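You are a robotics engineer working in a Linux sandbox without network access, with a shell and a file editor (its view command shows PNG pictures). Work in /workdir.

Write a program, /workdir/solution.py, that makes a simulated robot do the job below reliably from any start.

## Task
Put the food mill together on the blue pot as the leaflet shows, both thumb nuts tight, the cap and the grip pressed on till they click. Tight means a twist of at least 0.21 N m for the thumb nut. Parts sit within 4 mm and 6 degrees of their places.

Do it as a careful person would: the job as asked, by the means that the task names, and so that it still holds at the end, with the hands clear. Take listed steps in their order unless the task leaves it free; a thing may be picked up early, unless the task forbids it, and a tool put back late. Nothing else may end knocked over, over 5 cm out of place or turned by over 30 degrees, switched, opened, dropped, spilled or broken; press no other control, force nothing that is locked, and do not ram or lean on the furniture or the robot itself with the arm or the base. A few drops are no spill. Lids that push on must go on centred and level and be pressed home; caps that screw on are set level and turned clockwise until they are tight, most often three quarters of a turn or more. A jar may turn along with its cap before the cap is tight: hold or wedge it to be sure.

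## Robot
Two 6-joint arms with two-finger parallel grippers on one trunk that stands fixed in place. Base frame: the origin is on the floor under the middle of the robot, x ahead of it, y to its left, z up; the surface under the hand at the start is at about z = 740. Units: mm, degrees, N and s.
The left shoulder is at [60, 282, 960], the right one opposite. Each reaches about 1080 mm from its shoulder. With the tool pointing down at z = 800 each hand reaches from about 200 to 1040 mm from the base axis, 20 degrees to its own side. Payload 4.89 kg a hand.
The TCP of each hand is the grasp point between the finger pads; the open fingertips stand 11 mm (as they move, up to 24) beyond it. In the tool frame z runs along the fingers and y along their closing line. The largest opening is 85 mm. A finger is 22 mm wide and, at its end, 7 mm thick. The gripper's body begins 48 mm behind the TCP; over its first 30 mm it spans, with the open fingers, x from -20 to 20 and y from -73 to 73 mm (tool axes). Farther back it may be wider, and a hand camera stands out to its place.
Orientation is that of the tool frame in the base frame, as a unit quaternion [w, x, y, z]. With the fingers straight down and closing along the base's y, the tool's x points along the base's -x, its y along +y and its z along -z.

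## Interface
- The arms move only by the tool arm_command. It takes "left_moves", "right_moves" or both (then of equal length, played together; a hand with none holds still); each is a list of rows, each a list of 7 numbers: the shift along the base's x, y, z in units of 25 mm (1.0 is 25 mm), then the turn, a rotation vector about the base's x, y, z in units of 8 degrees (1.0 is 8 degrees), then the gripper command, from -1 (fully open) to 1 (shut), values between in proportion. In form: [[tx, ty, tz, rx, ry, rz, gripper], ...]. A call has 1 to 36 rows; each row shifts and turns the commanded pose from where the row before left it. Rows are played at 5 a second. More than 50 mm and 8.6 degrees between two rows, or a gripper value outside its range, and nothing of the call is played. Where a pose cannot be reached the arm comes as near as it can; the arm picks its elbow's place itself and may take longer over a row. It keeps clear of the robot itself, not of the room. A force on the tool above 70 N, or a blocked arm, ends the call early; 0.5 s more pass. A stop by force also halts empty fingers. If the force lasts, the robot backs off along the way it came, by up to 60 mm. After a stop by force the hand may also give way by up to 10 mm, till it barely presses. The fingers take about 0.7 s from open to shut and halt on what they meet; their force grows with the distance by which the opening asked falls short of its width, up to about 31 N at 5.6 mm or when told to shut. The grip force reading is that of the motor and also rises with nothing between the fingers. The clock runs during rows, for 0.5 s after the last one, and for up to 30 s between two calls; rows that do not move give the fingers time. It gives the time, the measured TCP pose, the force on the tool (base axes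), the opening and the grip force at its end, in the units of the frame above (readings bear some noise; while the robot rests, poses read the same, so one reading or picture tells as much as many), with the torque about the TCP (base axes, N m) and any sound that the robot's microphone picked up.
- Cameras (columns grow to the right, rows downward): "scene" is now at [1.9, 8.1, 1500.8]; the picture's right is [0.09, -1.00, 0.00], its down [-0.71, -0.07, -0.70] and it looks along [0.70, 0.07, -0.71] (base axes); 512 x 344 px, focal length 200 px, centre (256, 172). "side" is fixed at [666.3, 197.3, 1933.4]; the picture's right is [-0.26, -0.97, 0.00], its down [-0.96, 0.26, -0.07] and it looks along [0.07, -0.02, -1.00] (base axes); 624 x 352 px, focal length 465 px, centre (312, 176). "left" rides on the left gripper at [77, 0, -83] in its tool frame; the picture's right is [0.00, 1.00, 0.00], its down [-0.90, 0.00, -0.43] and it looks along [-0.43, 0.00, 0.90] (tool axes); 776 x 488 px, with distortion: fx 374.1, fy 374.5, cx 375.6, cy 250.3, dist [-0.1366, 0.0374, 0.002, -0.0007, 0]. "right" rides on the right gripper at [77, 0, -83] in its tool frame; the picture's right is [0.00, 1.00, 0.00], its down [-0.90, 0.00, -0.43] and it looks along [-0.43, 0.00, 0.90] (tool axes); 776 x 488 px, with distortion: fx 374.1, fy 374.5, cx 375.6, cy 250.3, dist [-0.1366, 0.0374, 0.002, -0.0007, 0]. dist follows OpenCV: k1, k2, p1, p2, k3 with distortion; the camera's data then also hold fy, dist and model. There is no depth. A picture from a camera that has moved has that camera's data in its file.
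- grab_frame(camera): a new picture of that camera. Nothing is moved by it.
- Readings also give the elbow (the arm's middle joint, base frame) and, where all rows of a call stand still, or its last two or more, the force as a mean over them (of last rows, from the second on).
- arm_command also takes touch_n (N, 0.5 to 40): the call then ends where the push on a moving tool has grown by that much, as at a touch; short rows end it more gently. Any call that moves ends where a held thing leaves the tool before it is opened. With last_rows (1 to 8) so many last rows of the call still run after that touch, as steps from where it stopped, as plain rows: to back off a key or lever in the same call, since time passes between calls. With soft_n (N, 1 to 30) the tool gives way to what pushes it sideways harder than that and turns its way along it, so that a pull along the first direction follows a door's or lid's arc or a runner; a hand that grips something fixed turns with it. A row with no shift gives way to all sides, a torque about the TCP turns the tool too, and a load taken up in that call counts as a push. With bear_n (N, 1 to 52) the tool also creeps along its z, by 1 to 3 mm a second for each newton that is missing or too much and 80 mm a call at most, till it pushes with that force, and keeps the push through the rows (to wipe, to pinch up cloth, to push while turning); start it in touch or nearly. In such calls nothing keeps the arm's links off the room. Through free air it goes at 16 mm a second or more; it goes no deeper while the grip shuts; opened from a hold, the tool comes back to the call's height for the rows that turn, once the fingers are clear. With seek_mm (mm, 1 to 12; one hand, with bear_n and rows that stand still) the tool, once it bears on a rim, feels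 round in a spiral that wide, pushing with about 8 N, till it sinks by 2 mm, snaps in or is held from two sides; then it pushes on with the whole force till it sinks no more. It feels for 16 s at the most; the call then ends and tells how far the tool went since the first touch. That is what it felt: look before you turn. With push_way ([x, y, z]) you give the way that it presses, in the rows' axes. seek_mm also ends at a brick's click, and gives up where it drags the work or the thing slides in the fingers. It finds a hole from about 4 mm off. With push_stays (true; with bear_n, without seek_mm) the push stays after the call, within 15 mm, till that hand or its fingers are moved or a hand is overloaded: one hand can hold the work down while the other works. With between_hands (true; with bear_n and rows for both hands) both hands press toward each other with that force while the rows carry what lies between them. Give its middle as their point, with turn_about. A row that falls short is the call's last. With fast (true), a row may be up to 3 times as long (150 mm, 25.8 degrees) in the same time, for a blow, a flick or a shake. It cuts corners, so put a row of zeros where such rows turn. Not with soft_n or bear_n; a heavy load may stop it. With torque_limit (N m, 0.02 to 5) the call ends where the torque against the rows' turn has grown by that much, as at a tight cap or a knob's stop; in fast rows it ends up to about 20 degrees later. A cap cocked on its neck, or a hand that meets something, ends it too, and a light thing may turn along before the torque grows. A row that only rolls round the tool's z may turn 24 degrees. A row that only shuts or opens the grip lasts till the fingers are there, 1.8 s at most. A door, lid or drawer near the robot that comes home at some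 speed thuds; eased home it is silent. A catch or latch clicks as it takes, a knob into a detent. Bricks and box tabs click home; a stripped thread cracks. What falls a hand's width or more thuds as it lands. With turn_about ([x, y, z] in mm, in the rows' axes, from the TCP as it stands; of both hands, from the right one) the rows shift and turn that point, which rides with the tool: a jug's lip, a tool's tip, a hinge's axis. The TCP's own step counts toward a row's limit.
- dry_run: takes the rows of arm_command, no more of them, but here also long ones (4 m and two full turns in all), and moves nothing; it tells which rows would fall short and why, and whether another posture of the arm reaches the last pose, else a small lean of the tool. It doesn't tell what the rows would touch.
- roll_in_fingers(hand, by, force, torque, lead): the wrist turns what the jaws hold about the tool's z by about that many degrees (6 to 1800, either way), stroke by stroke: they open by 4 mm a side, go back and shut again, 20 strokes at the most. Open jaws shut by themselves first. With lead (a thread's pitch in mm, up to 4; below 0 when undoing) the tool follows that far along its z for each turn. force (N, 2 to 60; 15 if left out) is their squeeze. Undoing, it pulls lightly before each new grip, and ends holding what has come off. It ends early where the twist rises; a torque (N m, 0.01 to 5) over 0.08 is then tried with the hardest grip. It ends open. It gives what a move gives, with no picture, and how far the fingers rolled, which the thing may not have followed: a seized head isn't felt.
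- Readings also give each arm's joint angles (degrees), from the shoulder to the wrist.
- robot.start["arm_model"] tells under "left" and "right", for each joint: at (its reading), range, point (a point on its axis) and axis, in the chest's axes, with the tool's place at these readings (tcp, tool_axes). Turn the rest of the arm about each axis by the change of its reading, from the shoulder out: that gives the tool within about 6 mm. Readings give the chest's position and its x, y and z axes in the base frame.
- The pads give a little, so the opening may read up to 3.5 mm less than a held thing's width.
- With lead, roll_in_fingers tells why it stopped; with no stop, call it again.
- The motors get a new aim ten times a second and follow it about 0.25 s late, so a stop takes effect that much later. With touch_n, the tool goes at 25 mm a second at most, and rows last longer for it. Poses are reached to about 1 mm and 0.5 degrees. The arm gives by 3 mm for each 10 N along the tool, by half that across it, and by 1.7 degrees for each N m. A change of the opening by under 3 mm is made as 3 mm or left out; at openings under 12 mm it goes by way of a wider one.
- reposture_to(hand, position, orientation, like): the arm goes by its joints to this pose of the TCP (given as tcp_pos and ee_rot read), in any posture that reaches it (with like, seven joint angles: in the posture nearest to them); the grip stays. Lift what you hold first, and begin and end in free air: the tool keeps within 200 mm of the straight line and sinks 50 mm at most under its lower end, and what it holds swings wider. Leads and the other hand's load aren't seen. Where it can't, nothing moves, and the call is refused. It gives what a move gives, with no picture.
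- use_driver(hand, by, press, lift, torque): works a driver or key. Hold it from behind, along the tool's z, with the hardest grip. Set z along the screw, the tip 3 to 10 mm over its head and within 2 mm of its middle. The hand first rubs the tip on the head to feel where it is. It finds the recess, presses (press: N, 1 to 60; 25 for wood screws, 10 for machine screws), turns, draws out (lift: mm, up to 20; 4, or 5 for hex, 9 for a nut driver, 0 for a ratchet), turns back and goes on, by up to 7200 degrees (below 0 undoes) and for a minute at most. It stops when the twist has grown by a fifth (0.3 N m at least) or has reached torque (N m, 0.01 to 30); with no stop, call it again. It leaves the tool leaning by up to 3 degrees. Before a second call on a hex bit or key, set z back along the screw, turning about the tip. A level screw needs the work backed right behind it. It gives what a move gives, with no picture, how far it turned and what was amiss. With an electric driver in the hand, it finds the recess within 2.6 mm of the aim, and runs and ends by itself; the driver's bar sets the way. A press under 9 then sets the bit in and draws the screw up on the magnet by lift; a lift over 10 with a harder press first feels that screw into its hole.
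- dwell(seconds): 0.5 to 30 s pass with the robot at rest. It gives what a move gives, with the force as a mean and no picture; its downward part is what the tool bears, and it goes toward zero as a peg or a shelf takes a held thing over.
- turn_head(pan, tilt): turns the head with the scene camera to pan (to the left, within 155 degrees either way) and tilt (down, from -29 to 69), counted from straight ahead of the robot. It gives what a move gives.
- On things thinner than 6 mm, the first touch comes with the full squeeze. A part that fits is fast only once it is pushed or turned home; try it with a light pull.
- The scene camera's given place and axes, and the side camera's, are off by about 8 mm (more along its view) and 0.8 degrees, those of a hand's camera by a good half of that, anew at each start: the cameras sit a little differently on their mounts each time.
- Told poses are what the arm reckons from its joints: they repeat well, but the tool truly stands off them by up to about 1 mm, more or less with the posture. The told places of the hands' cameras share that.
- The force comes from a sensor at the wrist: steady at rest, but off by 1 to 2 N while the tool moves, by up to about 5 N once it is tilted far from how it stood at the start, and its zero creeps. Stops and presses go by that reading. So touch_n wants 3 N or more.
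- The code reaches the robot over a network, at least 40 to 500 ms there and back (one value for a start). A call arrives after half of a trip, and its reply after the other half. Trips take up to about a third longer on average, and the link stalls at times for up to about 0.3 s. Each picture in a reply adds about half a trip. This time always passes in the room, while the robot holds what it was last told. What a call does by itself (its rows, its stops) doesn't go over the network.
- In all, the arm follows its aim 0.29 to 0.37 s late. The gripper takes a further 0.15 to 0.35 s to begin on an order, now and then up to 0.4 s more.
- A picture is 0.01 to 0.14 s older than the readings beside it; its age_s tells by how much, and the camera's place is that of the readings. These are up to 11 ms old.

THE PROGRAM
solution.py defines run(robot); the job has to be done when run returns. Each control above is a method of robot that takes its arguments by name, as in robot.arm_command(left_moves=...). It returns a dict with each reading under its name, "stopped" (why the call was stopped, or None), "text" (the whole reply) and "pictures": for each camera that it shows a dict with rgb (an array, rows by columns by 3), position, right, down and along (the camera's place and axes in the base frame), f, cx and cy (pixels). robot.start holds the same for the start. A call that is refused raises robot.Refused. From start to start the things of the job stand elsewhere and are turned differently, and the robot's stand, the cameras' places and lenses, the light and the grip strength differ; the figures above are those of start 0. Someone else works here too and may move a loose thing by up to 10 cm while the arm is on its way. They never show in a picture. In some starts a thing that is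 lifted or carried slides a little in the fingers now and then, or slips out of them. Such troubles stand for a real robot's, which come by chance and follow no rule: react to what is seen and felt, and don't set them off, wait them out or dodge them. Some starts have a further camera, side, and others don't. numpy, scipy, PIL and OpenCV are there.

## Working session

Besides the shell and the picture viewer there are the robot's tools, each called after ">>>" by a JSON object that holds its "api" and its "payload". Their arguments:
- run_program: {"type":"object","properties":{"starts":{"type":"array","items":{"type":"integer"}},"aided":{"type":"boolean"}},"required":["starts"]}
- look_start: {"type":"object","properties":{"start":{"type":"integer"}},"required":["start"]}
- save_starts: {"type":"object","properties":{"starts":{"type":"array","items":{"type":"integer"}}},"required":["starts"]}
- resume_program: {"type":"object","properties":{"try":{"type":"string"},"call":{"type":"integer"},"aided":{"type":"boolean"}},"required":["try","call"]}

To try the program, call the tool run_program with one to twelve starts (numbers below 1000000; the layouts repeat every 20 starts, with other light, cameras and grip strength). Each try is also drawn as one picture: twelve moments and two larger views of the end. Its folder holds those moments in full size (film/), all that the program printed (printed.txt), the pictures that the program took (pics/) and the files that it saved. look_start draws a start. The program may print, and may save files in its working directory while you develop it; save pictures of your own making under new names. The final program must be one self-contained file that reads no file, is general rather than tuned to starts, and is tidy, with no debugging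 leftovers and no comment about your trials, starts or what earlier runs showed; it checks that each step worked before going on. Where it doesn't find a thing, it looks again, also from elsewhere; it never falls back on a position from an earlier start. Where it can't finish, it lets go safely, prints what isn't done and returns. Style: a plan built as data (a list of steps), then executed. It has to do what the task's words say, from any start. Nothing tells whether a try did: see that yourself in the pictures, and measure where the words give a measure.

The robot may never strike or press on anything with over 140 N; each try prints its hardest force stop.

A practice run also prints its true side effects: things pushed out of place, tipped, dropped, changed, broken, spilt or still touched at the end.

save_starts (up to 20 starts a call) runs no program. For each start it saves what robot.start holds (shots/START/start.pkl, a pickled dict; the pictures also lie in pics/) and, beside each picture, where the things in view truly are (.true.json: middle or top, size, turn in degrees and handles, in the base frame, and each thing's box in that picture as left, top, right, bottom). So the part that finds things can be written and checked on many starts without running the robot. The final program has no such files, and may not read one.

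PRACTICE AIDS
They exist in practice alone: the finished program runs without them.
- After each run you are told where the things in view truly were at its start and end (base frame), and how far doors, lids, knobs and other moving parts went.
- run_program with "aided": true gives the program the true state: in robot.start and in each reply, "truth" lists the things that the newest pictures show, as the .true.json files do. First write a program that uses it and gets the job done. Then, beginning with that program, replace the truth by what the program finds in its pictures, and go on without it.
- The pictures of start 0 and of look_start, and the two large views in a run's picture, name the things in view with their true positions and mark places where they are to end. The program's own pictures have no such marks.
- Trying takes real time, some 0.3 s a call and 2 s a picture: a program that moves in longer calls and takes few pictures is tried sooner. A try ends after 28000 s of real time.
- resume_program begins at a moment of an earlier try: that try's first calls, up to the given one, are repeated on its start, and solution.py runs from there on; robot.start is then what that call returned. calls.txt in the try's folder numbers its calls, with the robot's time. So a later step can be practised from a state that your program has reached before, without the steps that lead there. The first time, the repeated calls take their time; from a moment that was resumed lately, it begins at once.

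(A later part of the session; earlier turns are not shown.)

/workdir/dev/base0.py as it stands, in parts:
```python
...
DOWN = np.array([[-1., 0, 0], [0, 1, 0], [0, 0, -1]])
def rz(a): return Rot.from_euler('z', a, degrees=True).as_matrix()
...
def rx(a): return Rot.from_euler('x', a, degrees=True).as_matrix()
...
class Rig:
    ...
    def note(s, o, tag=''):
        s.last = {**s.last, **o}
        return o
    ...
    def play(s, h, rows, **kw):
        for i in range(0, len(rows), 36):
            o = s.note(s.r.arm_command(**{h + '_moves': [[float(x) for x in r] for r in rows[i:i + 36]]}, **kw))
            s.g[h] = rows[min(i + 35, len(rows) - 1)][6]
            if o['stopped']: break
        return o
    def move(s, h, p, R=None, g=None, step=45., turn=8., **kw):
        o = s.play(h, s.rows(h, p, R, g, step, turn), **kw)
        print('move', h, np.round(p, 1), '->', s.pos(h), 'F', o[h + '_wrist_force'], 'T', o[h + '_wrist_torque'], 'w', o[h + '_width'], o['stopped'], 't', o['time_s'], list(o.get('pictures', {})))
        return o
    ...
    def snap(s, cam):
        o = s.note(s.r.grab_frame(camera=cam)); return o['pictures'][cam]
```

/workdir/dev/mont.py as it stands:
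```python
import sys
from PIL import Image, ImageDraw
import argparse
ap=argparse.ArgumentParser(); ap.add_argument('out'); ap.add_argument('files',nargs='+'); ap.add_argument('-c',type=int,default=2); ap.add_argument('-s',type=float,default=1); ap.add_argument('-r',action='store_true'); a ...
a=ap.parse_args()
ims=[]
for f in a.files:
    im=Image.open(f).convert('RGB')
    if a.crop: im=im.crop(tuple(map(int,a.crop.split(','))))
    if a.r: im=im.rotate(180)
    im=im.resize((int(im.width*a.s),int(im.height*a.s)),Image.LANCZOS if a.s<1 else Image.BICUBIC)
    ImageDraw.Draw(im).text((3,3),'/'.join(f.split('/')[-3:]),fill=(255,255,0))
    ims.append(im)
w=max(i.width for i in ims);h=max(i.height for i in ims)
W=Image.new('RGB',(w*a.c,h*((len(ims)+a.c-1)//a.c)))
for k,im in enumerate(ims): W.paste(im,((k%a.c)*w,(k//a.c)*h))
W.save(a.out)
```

View /tmp/m.png

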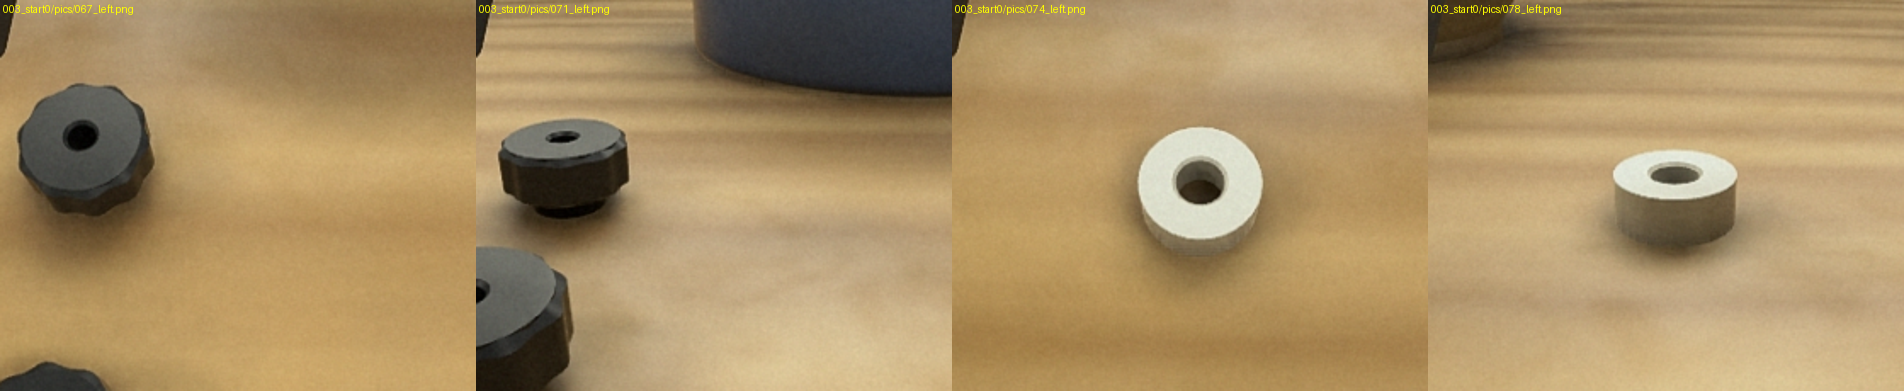

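View /tmp/m2.png

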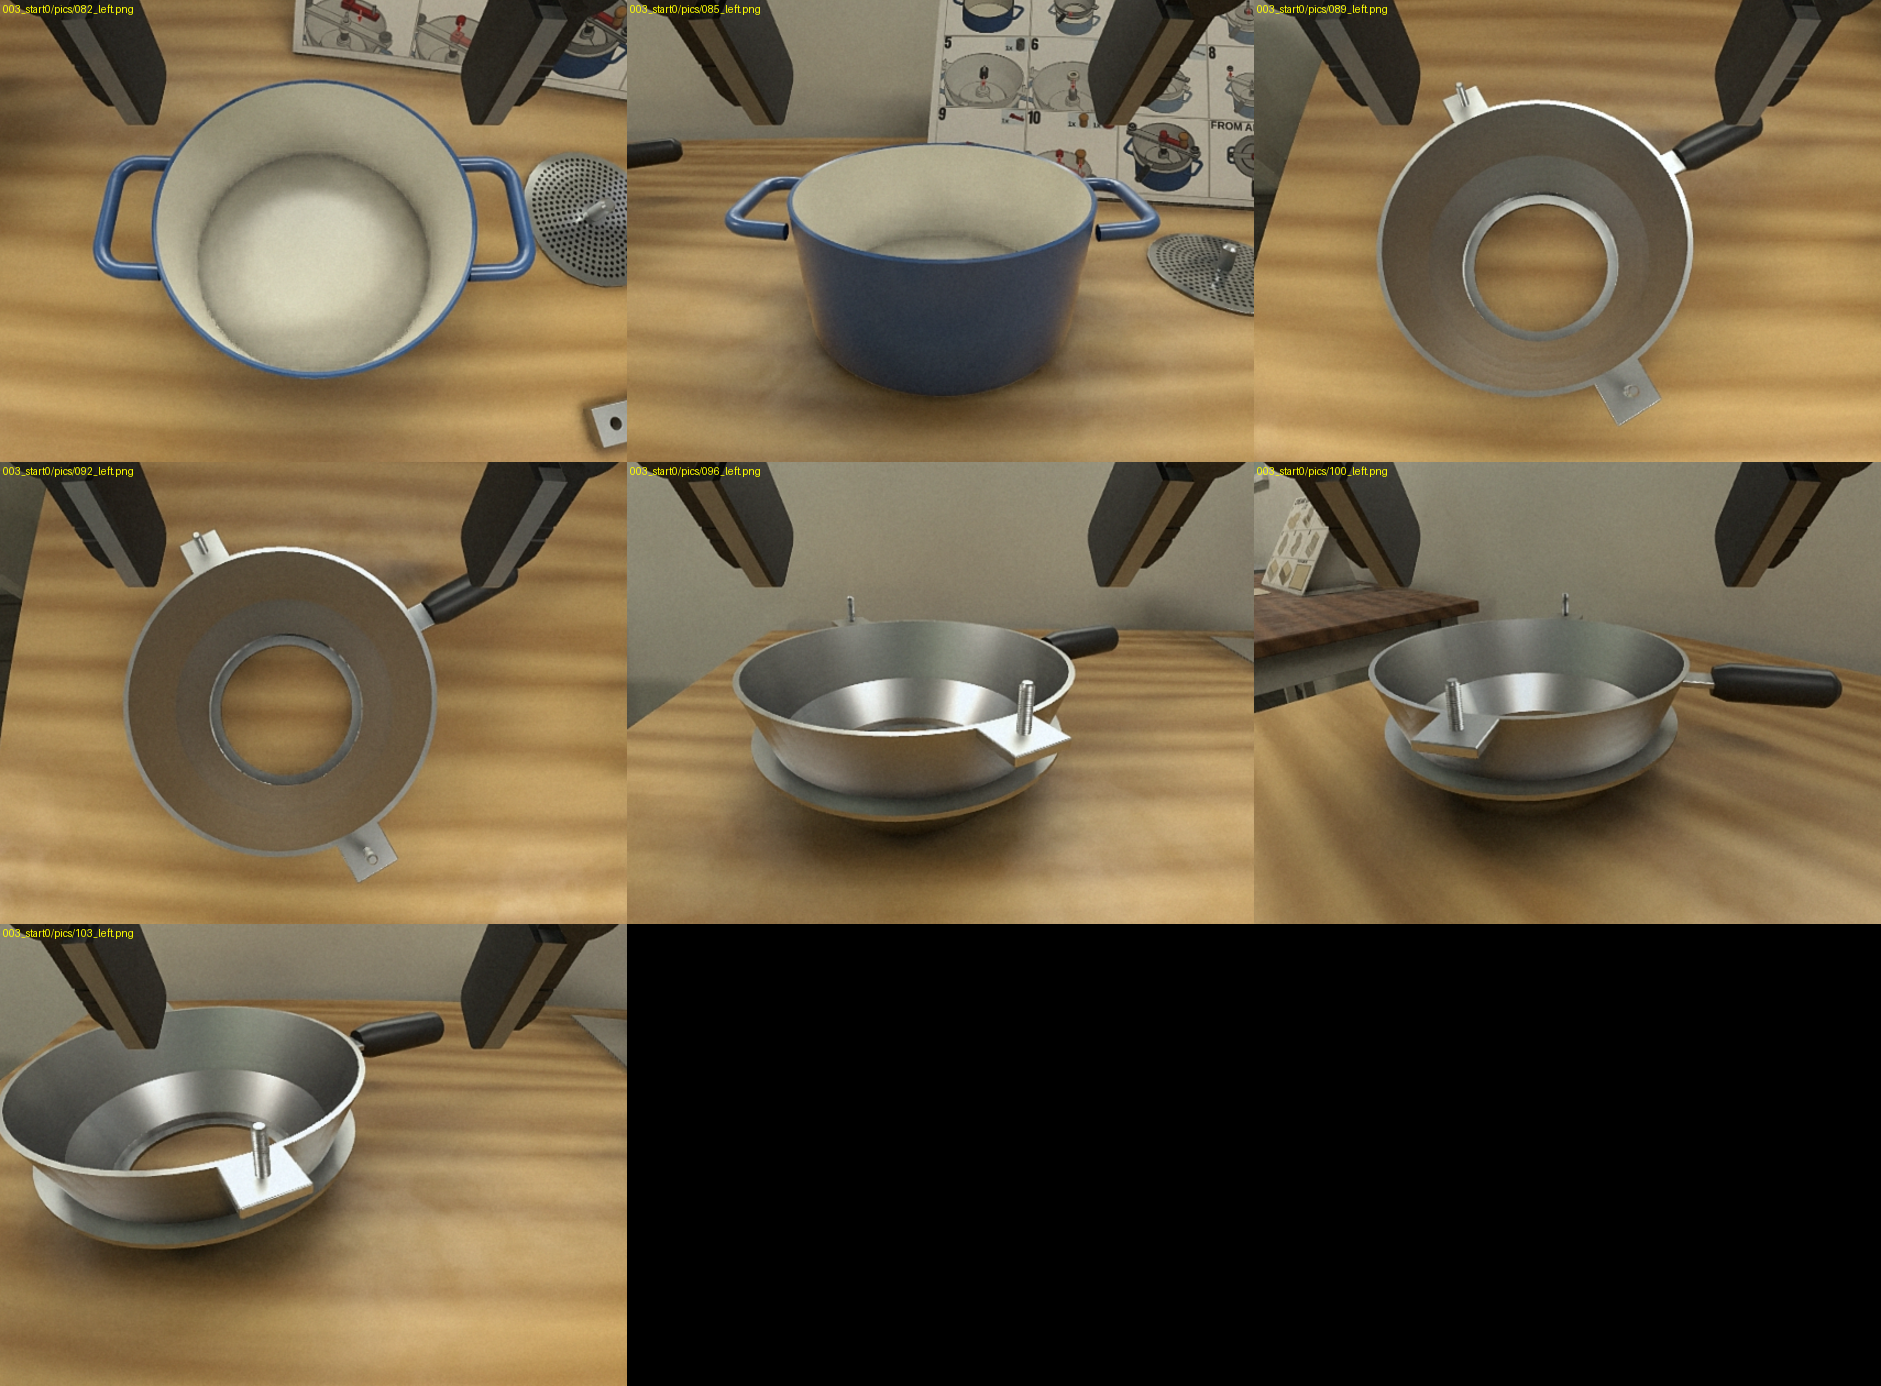

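```bash
cd /workdir
cat > dev/dv.py <<'E'
import json, glob, numpy as np, cv2
from PIL import Image
from scipy.spatial.transform import Rotation as Rot
def load(path):
    path=path.replace('.png','')
    d=json.load(open(path+'.json'))
    for k in ('position','right','down','along','dist'):
        if k in d: d[k]=np.array(d[k],float)
    d['rgb']=np.array(Image.open(path+'.png').convert('RGB'))
    d['path']=path
    return d
def KD(p): return np.array([[p['f'],0,p['cx']],[0,p.get('fy',p['f']),p['cy']],[0,0,1.]]), p.get('dist',np.zeros(5))
def pose(p,fix=np.zeros(6)):
    A=np.array([p['right'],p['down'],p['along']]).T
    u,_,vt=np.linalg.svd(A); A=u@vt
    return A@Rot.from_rotvec(np.radians(fix[3:6])).as_matrix(), p['position']+A@fix[:3]
def proj(p,P,fix=np.zeros(6)):
    A,e=pose(p,fix); X=(np.asarray(P,float)-e)@A
    x=X[...,0]/X[...,2]; y=X[...,1]/X[...,2]; K,d=KD(p); r2=x*x+y*y
    s=1+d[0]*r2+d[1]*r2*r2
    xd=x*s+2*d[2]*x*y+d[3]*(r2+2*x*x); yd=y*s+d[2]*(r2+2*y*y)+2*d[3]*x*y
    return np.stack([xd*K[0,0]+K[0,2],yd*K[1,1]+K[1,2]],-1)
def rays(p,uv,fix=np.zeros(6)):
    K,d=KD(p); n=cv2.undistortPointsIter(np.asarray(uv,float).reshape(-1,1,2),K,d,None,None,(3,30,1e-9))[:,0]
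    A,e=pose(p,fix); r=np.c_[n,np.ones(len(n))]@A.T
    return e,r/np.linalg.norm(r,axis=1)[:,None]
def rect(p,o,ax,ay,xr,yr,s,fix=np.zeros(6),grid=10):
    xs=np.arange(xr[0],xr[1],1/s); ys=np.arange(yr[1],yr[0],-1/s)
    P=np.asarray(o,float)+xs[None,:,None]*np.asarray(ax)+ys[:,None,None]*np.asarray(ay)
    uv=proj(p,P,fix).astype(np.float32)
    im=cv2.remap(p['rgb'],uv[...,0],uv[...,1],cv2.INTER_CUBIC)
    if grid:
        ov=im.copy()
        for x in np.arange(np.ceil(xr[0]/grid)*grid,xr[1],grid):
            c=int(round((x-xr[0])*s)); cv2.line(ov,(c,0),(c,im.shape[0]),(0,255,255),1); cv2.putText(im,'%g'%x,(c+1,10),0,.35,(255,255,0),1)
        for y in np.arange(np.ceil(yr[0]/grid)*grid,yr[1],grid):
            c=int(round((yr[1]-y)*s)); cv2.line(ov,(0,c),(im.shape[1],c),(0,255,255),1); cv2.putText(im,'%g'%y,(0,c-1),0,.35,(255,255,0),1)
        im=cv2.addWeighted(im,.75,ov,.25,0)
    return im
def side(p,o,xr,yr,s,fix=np.zeros(6),grid=10):
    A,e=pose(p,fix); d=np.asarray(o,float)-e; d[2]=0; d/=np.linalg.norm(d)
    return rect(p,o,[d[1],-d[0],0],[0,0,1],xr,yr,s,fix,grid)
def tile(ims,out,c=3):
    w=max(i.shape[1] for i in ims);h=max(i.shape[0] for i in ims)
    W=np.zeros((h*((len(ims)+c-1)//c),w*min(c,len(ims)),3),np.uint8)
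    for k,im in enumerate(ims): W[(k//c)*h:(k//c)*h+im.shape[0],(k%c)*w:(k%c)*w+im.shape[1]]=im
    Image.fromarray(W).save(out)
E
cat > /tmp/ba.py <<'E'
import sys; sys.path.insert(0,'/workdir/dev')
from dv import *
from scipy.optimize import least_squares
fs=sorted(glob.glob('/workdir/runs/003_start0/pics/*_right.png'))[1:]+sorted(glob.glob('/workdir/runs/002_start0/pics/*_right.png'))[1:]
ps=[load(f) for f in fs]
sift=cv2.SIFT_create(contrastThreshold=0.02,enable_precise_upscale=True)
F=[]
for p in ps:
    m=np.full(p['rgb'].shape[:2],255,np.uint8); m[300:,:250]=0; m[300:,490:]=0; m[465:]=0
    k,d=sift.detectAndCompute(cv2.cvtColor(p['rgb'],cv2.COLOR_RGB2GRAY),m); F.append((np.array([a.pt for a in k]),d))
M=[]
for i in range(len(ps)):
    for j in range(i):
        if np.linalg.norm(ps[i]['position']-ps[j]['position'])<20: continue
        mm=cv2.BFMatcher().knnMatch(F[i][1],F[j][1],k=2)
        g=[a for a,b in mm if a.distance<.7*b.distance]
        if len(g)<3: continue
        M.append((i,j,F[i][0][[a.queryIdx for a in g]],F[j][0][[a.trainIdx for a in g]]))
def res(x,M=M):
    out=[]
    for i,j,a,b in M:
        pi=dict(ps[i]);pj=dict(ps[j])
        for q in (pi,pj):
            if len(x)>6: q['f']=q['f']*(1+x[6]/100); q['fy']=q['fy']*(1+x[6]/100); q['dist']=q['dist']+[x[7]/100,0,0,0,0]
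        e1,r1=rays(pi,a,x);e2,r2=rays(pj,b,x); t=e2-e1; t/=np.linalg.norm(t)
        n1=np.cross(t,r1);n2=np.cross(t,r2)
        out.append(374*np.sum(n1*r2,1)/np.sqrt((n1**2).sum(1)+(n2**2).sum(1)))
    return np.concatenate(out)
for n in (6,8):
    x=np.zeros(n)
    for fsc in (3,1,.4):
        s=least_squares(res,x,loss='cauchy',f_scale=fsc,diff_step=None,x_scale=1); x=s.x
    r=res(x); print(x.round(3),len(r),np.median(abs(r)),np.median(abs(res(np.zeros(6)))))
E
python3 /tmp/ba.py
```

```text
[ 1.256  5.247 -6.311  0.321 -0.28  -0.115] 19536 0.43262347554048564 1.0017278119612207
[ 1.286  5.277 -6.364  0.321 -0.28  -0.115  0.008  0.021] 19536 0.4321034754249496 1.0017278119612207
```

```bash
cd /workdir; cat > /tmp/a.py <<'E'
import sys; sys.path.insert(0,'/workdir/dev')
from dv import *
fx=np.array([1.256,5.247,-6.311,0.321,-0.28,-0.115])
L=lambda n: load('/workdir/runs/003_start0/pics/%03d_right'%n)
tile([side(L(57),[827,-183,740],(-60,60),(-15,125),7,fx,5),side(L(60),[827,-183,740],(-60,60),(-15,125),7,fx,5)],'/tmp/m.png',2)
tile([side(L(12),[576,-175,740],(-30,30),(-10,45),8,fx,5),side(L(16),[558,-102,740],(-30,30),(-10,45),8,fx,5),side(L(27),[574,88,740],(-30,30),(-10,45),8,fx,5),side(L(46),[830,-1,740],(-30,30),(-10,45),8,fx,5)],'/tmp/m2.png',4)
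E
python3 /tmp/a.py
```

```text
(no output)
```

View /tmp/m.png

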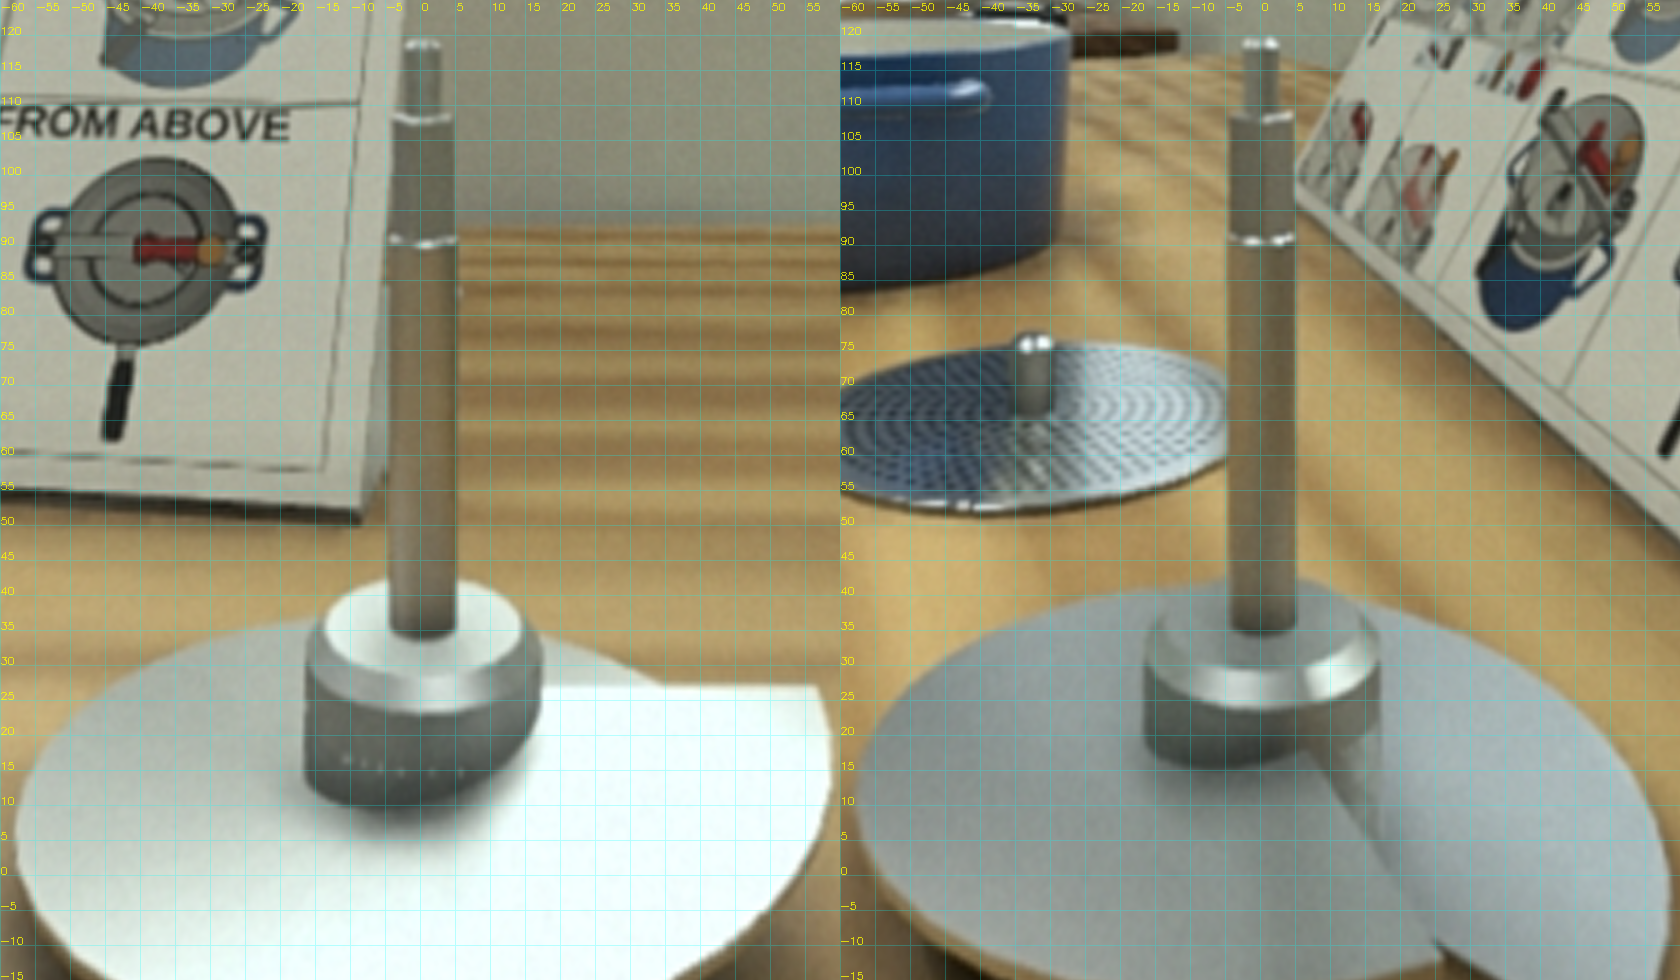

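View /tmp/m2.png

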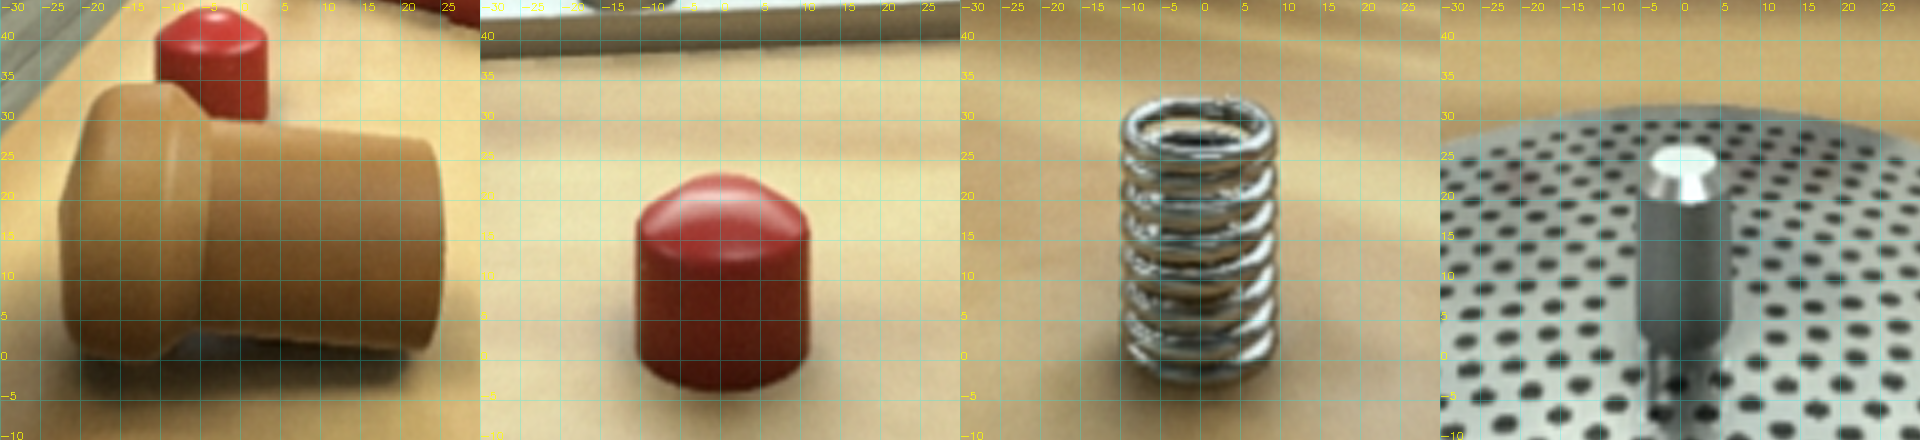

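```bash
cd /workdir; sed -e "s#^fs=.*#fs=sorted(glob.glob('/workdir/runs/003_start0/pics/*_left.png'))#" -e 's/contrastThreshold=0.02/contrastThreshold=0.012/' /tmp/ba.py > /tmp/ba2.py; python3 /tmp/ba2.py; cat > /tmp/a.py <<'E'
import sys; sys.path.insert(0,'/workdir/dev')
from dv import *
from scipy.optimize import least_squares
L=lambda n: load('/workdir/runs/003_start0/pics/%03d_left'%n)
# stud tops by hand (pixel positions from the montage)
def px(k,x,y): 
    x=(x-(k%3)*627)/1.1; y=(y-(k//3)*462)/1.1
    return [659-x,439-y]
obs={'A':[(89,px(2,1459,86)),(92,px(3,196,535)),(96,px(4,850,597)),(100,px(5,1566,594))],'B':[(89,px(2,1631,391)),(92,px(3,373,860)),(96,px(4,1027,682)),(100,px(5,1452,680)),(103,px(6,259,1126))]}
def res(x):
    r=[x[:3]/5*.5,x[3:6]/.4*.5]
    for k,n in enumerate('AB'):
        for i,uv in obs[n]: r.append(proj(L(i),x[6+3*k:9+3*k],x[:6])-uv)
    r.append([x[8]-841,x[11]-841])
    return np.concatenate(r)
s=least_squares(res,np.r_[np.zeros(6),960,690,841,765,580,841]); print(s.x.round(2),s.fun.round(1)); a,b=s.x[6:9],s.x[9:12]
print((a+b)/2,np.linalg.norm(a-b)); fx=s.x[:6]; c=(a+b)/2; c[2]=740
tile([side(L(100),c,(-130,200),(-20,125),4,fx,10),rect(L(92),c+[0,0,77],[np.cos(.506),np.sin(.506),0],[-np.sin(.506),np.cos(.506),0],(-130,130),(-200,100),2.5,fx,10)],'/tmp/m.png',1)
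E
python3 /tmp/a.py
```

```text
[ 1.877 -2.946  6.707  0.077  0.024 -0.009] 580 51.00497288477702 50.83685960642622
[ 2.365 -2.617  6.852  0.118  0.037 -0.052  0.194 -0.499] 580 51.0862788719638 50.83685960642622
[-7.2000e-01 -2.2600e+00  3.5000e+00 -2.8000e-01  4.5000e-01 -3.9000e-01
  9.4814e+02  7.0577e+02  8.4111e+02  7.5398e+02  5.9823e+02  8.4143e+02] [-0.1 -0.2  0.3 -0.3  0.6 -0.5 -0.3  0.8 -0.3 -0.3  0.2 -0.4  0.6 -0.1
 -1.9  0.2  1.   0.   0.4 -0.6  0.1  0.4  0.2 -0.1  0.1  0.4]
[851.06027783 651.99763231 841.27012646] 221.94295378620657
```

View /tmp/m.png

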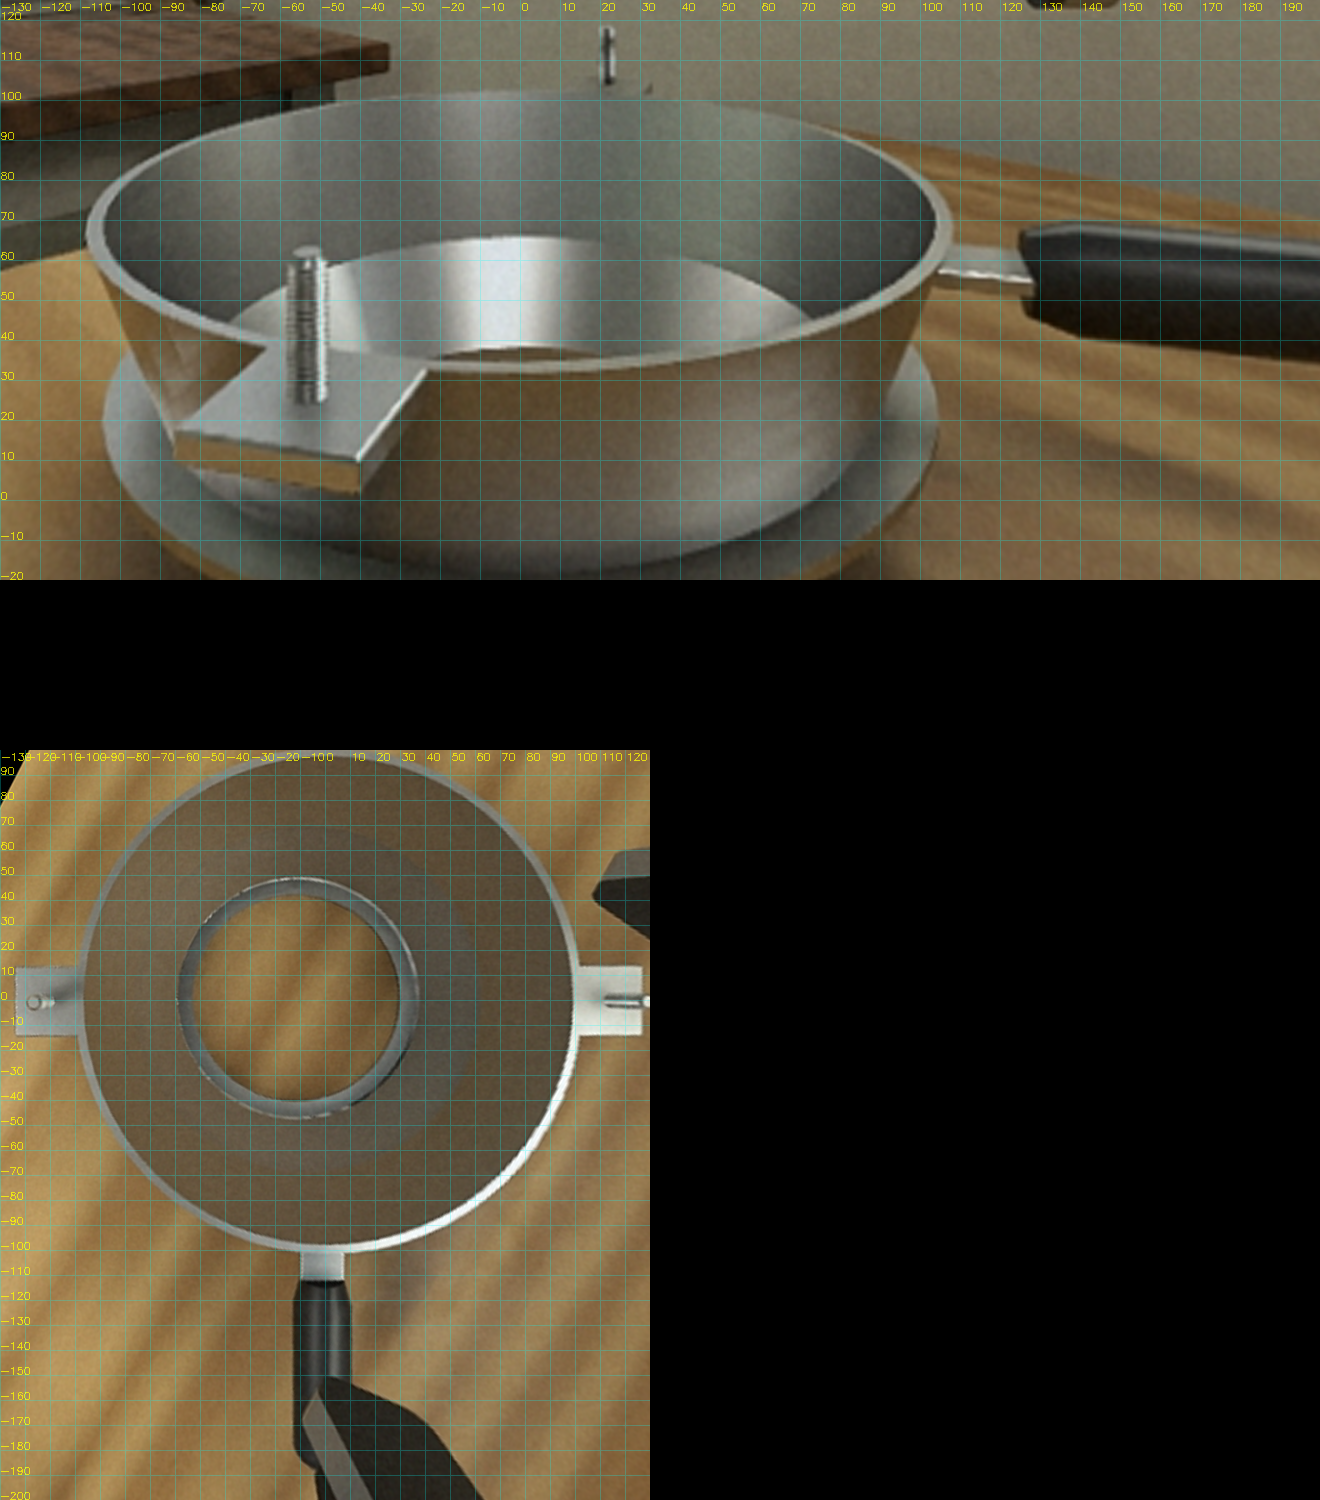

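```bash
cd /workdir; cat dev/base0.py > solution.py; cat >> solution.py <<'E'
def run(robot):
    g = Rig(robot); h = 'left'
    def tr(o, *names):
        for t in o.get('truth', []):
            if any(n in t['name'] for n in names): print('   ', t['name'], t['centre'], t['yaw'], t['tilt'], t['foot_top_z'])
    def row(d=(0, 0, 0), n=1, gr=None, **kw):
        gr = g.g[h] if gr is None else gr
        o = g.play(h, [[d[0] / 25, d[1] / 25, d[2] / 25, 0, 0, 0, gr]] * n, **kw)
        print('row', d, n, gr, '->', o[h + '_tcp_pos'], o[h + '_ee_rot'], 'F', o[h + '_wrist_force'], 'T', o[h + '_wrist_torque'], 'w', o[h + '_width'], o[h + '_grasp_force'], o['stopped'], o['time_s'])
        return o
    o = g.move(h, [720, 440, 860]); print(o['text']); print(list(o))
    row(); row(n=5)
    for d in [(.2, 0, 0), (.5, 0, 0), (0, .3, 0), (-1, 0, 0), (0, -1, 0), (0, 0, .5), (3, 3, 0), (-3, -3, 0)]: row(d)
    for gr in (-1, -.5, 0, .3, .55, .8, 1):
        row(gr=gr, n=6); g.snap(h)
    g.move(h, [720, 440, 772]); row((0, 0, -1), 14, touch_n=4); row(n=3); g.move(h, [720, 440, 800])
    row(gr=-1, n=6); g.move(h, [720, 440, 758]); row((0, 0, -1), 14, touch_n=4); row(n=3); g.move(h, [720, 440, 900])
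    print(robot.dry_run(left_moves=[[0, 0, 2.4, 0, 0, 0, -1]] + [[0.4, 0, 0, 0, 0, 0, -1]] * 30)['text'])
    # pot
    R = DOWN
    g.move(h, [799, 226 + 88.5, 900], R, g=0.5); g.move(h, [799, 226 + 88.5, 825], R); row(gr=1, n=6)
    row((0, 0, 2), 10); row(n=3); tr(g.note(robot.grab_frame(camera='side')), 'pot'); g.snap('scene')
    row((-5, 8, 0), 16); row((0, 0, -1), 25, touch_n=12); row(n=3); row(gr=.5, n=5); row((0, 0, 25), 4)
    tr(g.note(robot.grab_frame(camera='side')), 'pot')
    # bowl
    c = np.array([851.2, 650.3, 740]); a = -61 - 25
    out = rz(a) @ [1, 0, 0]
    R = rz(a + 90) @ rx(14) @ DOWN
    print(R[:, 2], out)
    p = c + out * 96 + [0, 0, 76]
    g.move(h, p + [0, 0, 110], R, g=.4); g.move(h, p - R[:, 2] * 40, R); g.move(h, p, R); row(n=3); row(gr=1, n=6); g.snap(h)
    row((0, 0, 3), 10); row(n=3); tr(g.note(robot.grab_frame(camera='side')), 'bowl'); g.snap(h)
    row((0, 0, 20), 3); row(n=3); tr(g.note(robot.grab_frame(camera='side')), 'bowl'); g.snap(h); g.snap('scene')
    row((0, 0, -20), 4); row((0, 0, -1), 20, touch_n=6); row(gr=.4, n=5); row((0, 0, 25), 4)
E
```

```text
(no output)
```

>>> {"api": "run_program", "payload": {"starts": [0], "aided": true}}

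```text
start 0: the program ran to its end; ended at 97 s after 67 calls; force stops 0; side effects: none; picture: runs/004_start0/film.png
truly, at the start (base frame, mm): blue enamel pot middle [799.0, 226.0, 783.0], turned -90.0 degrees; food mill bowl middle [873.0, 611.0, 790.0], turned 29.0 degrees; sieve disc middle [830.0, -1.0, 751.0], turned -82.0 degrees; spiral sweeper middle [827.0, -183.0, 798.0], turned -63.0 degrees; coil spring middle [574.0, 88.0, 754.0], turned 18.0 degrees; white collar middle [653.0, 494.0, 746.0], turned -92.0 degrees; cross bar middle [692.0, -80.0, 748.0], turned -82.0 degrees; red crank middle [592.0, -15.0, 758.0], turned 146.0 degrees; thumb nut middle [611.0, 275.0, 748.0], turned 115.0 degrees; thumb nut middle [628.0, 337.0, 748.0], turned -24.0 degrees; wooden grip middle [576.0, -175.0, 755.0], turned 13.0 degrees; red cap middle [558.0, -102.0, 749.0], turned -36.0 degrees
truly, at the end (base frame, mm): blue enamel pot middle [719.0, 356.0, 783.0], turned -91.0 degrees; food mill bowl middle [872.0, 607.0, 790.0], turned 31.0 degrees; sieve disc middle [830.0, -1.0, 751.0], turned -82.0 degrees; spiral sweeper middle [827.0, -183.0, 798.0], turned -63.0 degrees; coil spring middle [574.0, 88.0, 754.0], turned 18.0 degrees; white collar middle [653.0, 494.0, 746.0], turned -92.0 degrees; cross bar middle [692.0, -80.0, 748.0], turned -82.0 degrees; red crank middle [592.0, -15.0, 758.0], turned 146.0 degrees; thumb nut middle [611.0, 275.0, 748.0], turned 115.0 degrees; thumb nut middle [621.0, 337.0, 748.0], turned -12.0 degrees; wooden grip middle [576.0, -175.0, 755.0], turned 13.0 degrees; red cap middle [558.0, -102.0, 749.0], turned -36.0 degrees
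.001, 1.0, -0.011] F [0.7, -0.5, -6.9] T [0.02, -0.03, 0.11] w 5.2 30.0 None 67.7
row (0, 0, 0) 5 0.5 -> [719.8, 442.8, 829.0] [0.0, 0.001, 1.0, -0.019] F [0.4, -0.6, -0.5] T [0.08, 0.07, 0.01] w 20.8 0.0 None 70.7
row (0, 0, 25) 4 0.5 -> [718.6, 442.2, 927.0] [0.003, 0.001, 1.0, -0.002] F [0.0, -0.4, -0.3] T [0.06, -0.01, -0.02] w 20.8 0.1 None 72.2
    blue enamel pot [719.0, 356.0, 783.0] -91.0 0 [740.0, 825.0]
[-0.01687562  0.24133259 -0.97029573] [ 0.06975647 -0.99756405  0.        ]
move left [857.9 554.5 926. ] -> [857.9 554.4 925.9] F [-0.4, 0.4, 0.3] T [-0.1, -0.03, -0.01] w 26.0 None t 74.0 []
move left [858.6 544.9 854.8] -> [858.6 545.1 854.4] F [0.2, 0.6, 1.2] T [-0.15, 0.05, 0.02] w 26.0 None t 75.2 []
move left [857.9 554.5 816. ] -> [857.8 554.1 816.2] F [-0.5, 0.2, 0.5] T [-0.06, -0.06, -0.02] w 26.0 None t 76.1 []
row (0, 0, 0) 3 0.4 -> [857.8, 554.2, 816.1] [-0.003, -0.034, 0.992, 0.124] F [-0.4, 0.1, 0.6] T [-0.05, -0.04, -0.02] w 26.0 0.1 None 77.5
row (0, 0, 0) 6 1 -> [857.9, 554.5, 816.9] [-0.003, -0.032, 0.99, 0.136] F [0.1, 2.1, 2.4] T [0.72, -0.01, -0.1] w 6.0 29.5 None 80.1
row (0, 0, 3) 10 1 -> [857.6, 554.5, 846.5] [-0.003, -0.034, 0.992, 0.12] F [-0.1, 0.4, -3.6] T [-0.35, 0.03, -0.02] w 4.4 28.7 None 83.1
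row (0, 0, 0) 3 1 -> [857.7, 554.5, 846.5] [-0.003, -0.034, 0.992, 0.12] F [0.2, 0.2, -3.5] T [-0.32, 0.07, -0.02] w 4.4 28.3 None 84.5
    food mill bowl [872.0, 607.0, 815.0] 31.0 6 [747.0, 883.0]
row (0, 0, 20) 3 1 -> [857.9, 555.0, 905.8] [-0.003, -0.034, 0.992, 0.12] F [-0.5, 0.2, -3.6] T [-0.32, -0.02, -0.04] w 4.4 28.0 None 86.2
row (0, 0, 0) 3 1 -> [857.9, 555.0, 905.8] [-0.003, -0.034, 0.992, 0.12] F [0.1, 0.3, -3.5] T [-0.32, 0.06, -0.02] w 4.4 28.3 None 87.6
    food mill bowl [872.0, 607.0, 875.0] 31.0 6 [806.0, 943.0]
row (0, 0, -20) 4 1 -> [858.4, 554.3, 828.0] [-0.003, -0.034, 0.991, 0.129] F [0.2, -0.1, 1.1] T [0.25, 0.15, 0.05] w 4.4 28.5 None 89.8
row (0, 0, -1) 20 1 -> [858.0, 554.2, 823.8] [-0.004, -0.034, 0.989, 0.141] F [-0.2, 1.3, 1.7] T [0.48, 0.07, 0.0] w 4.4 28.4 stopped in row 11 (left hand): the force on the tool changed by as much as was asked; the commanded pose now lies on the row's line, as far along as the tool got 92.7
row (0, 0, 0) 5 0.4 -> [857.9, 553.8, 823.3] [-0.005, -0.033, 0.989, 0.146] F [-0.1, 0.4, 0.8] T [-0.1, 0.0, -0.01] w 26.0 0.0 None 95.7
row (0, 0, 25) 4 0.4 -> [858.0, 554.7, 921.3] [-0.002, -0.033, 0.992, 0.123] F [-0.4, 0.5, 0.2] T [-0.1, -0.03, -0.02] w 26.0 0.0 None 97.3
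```

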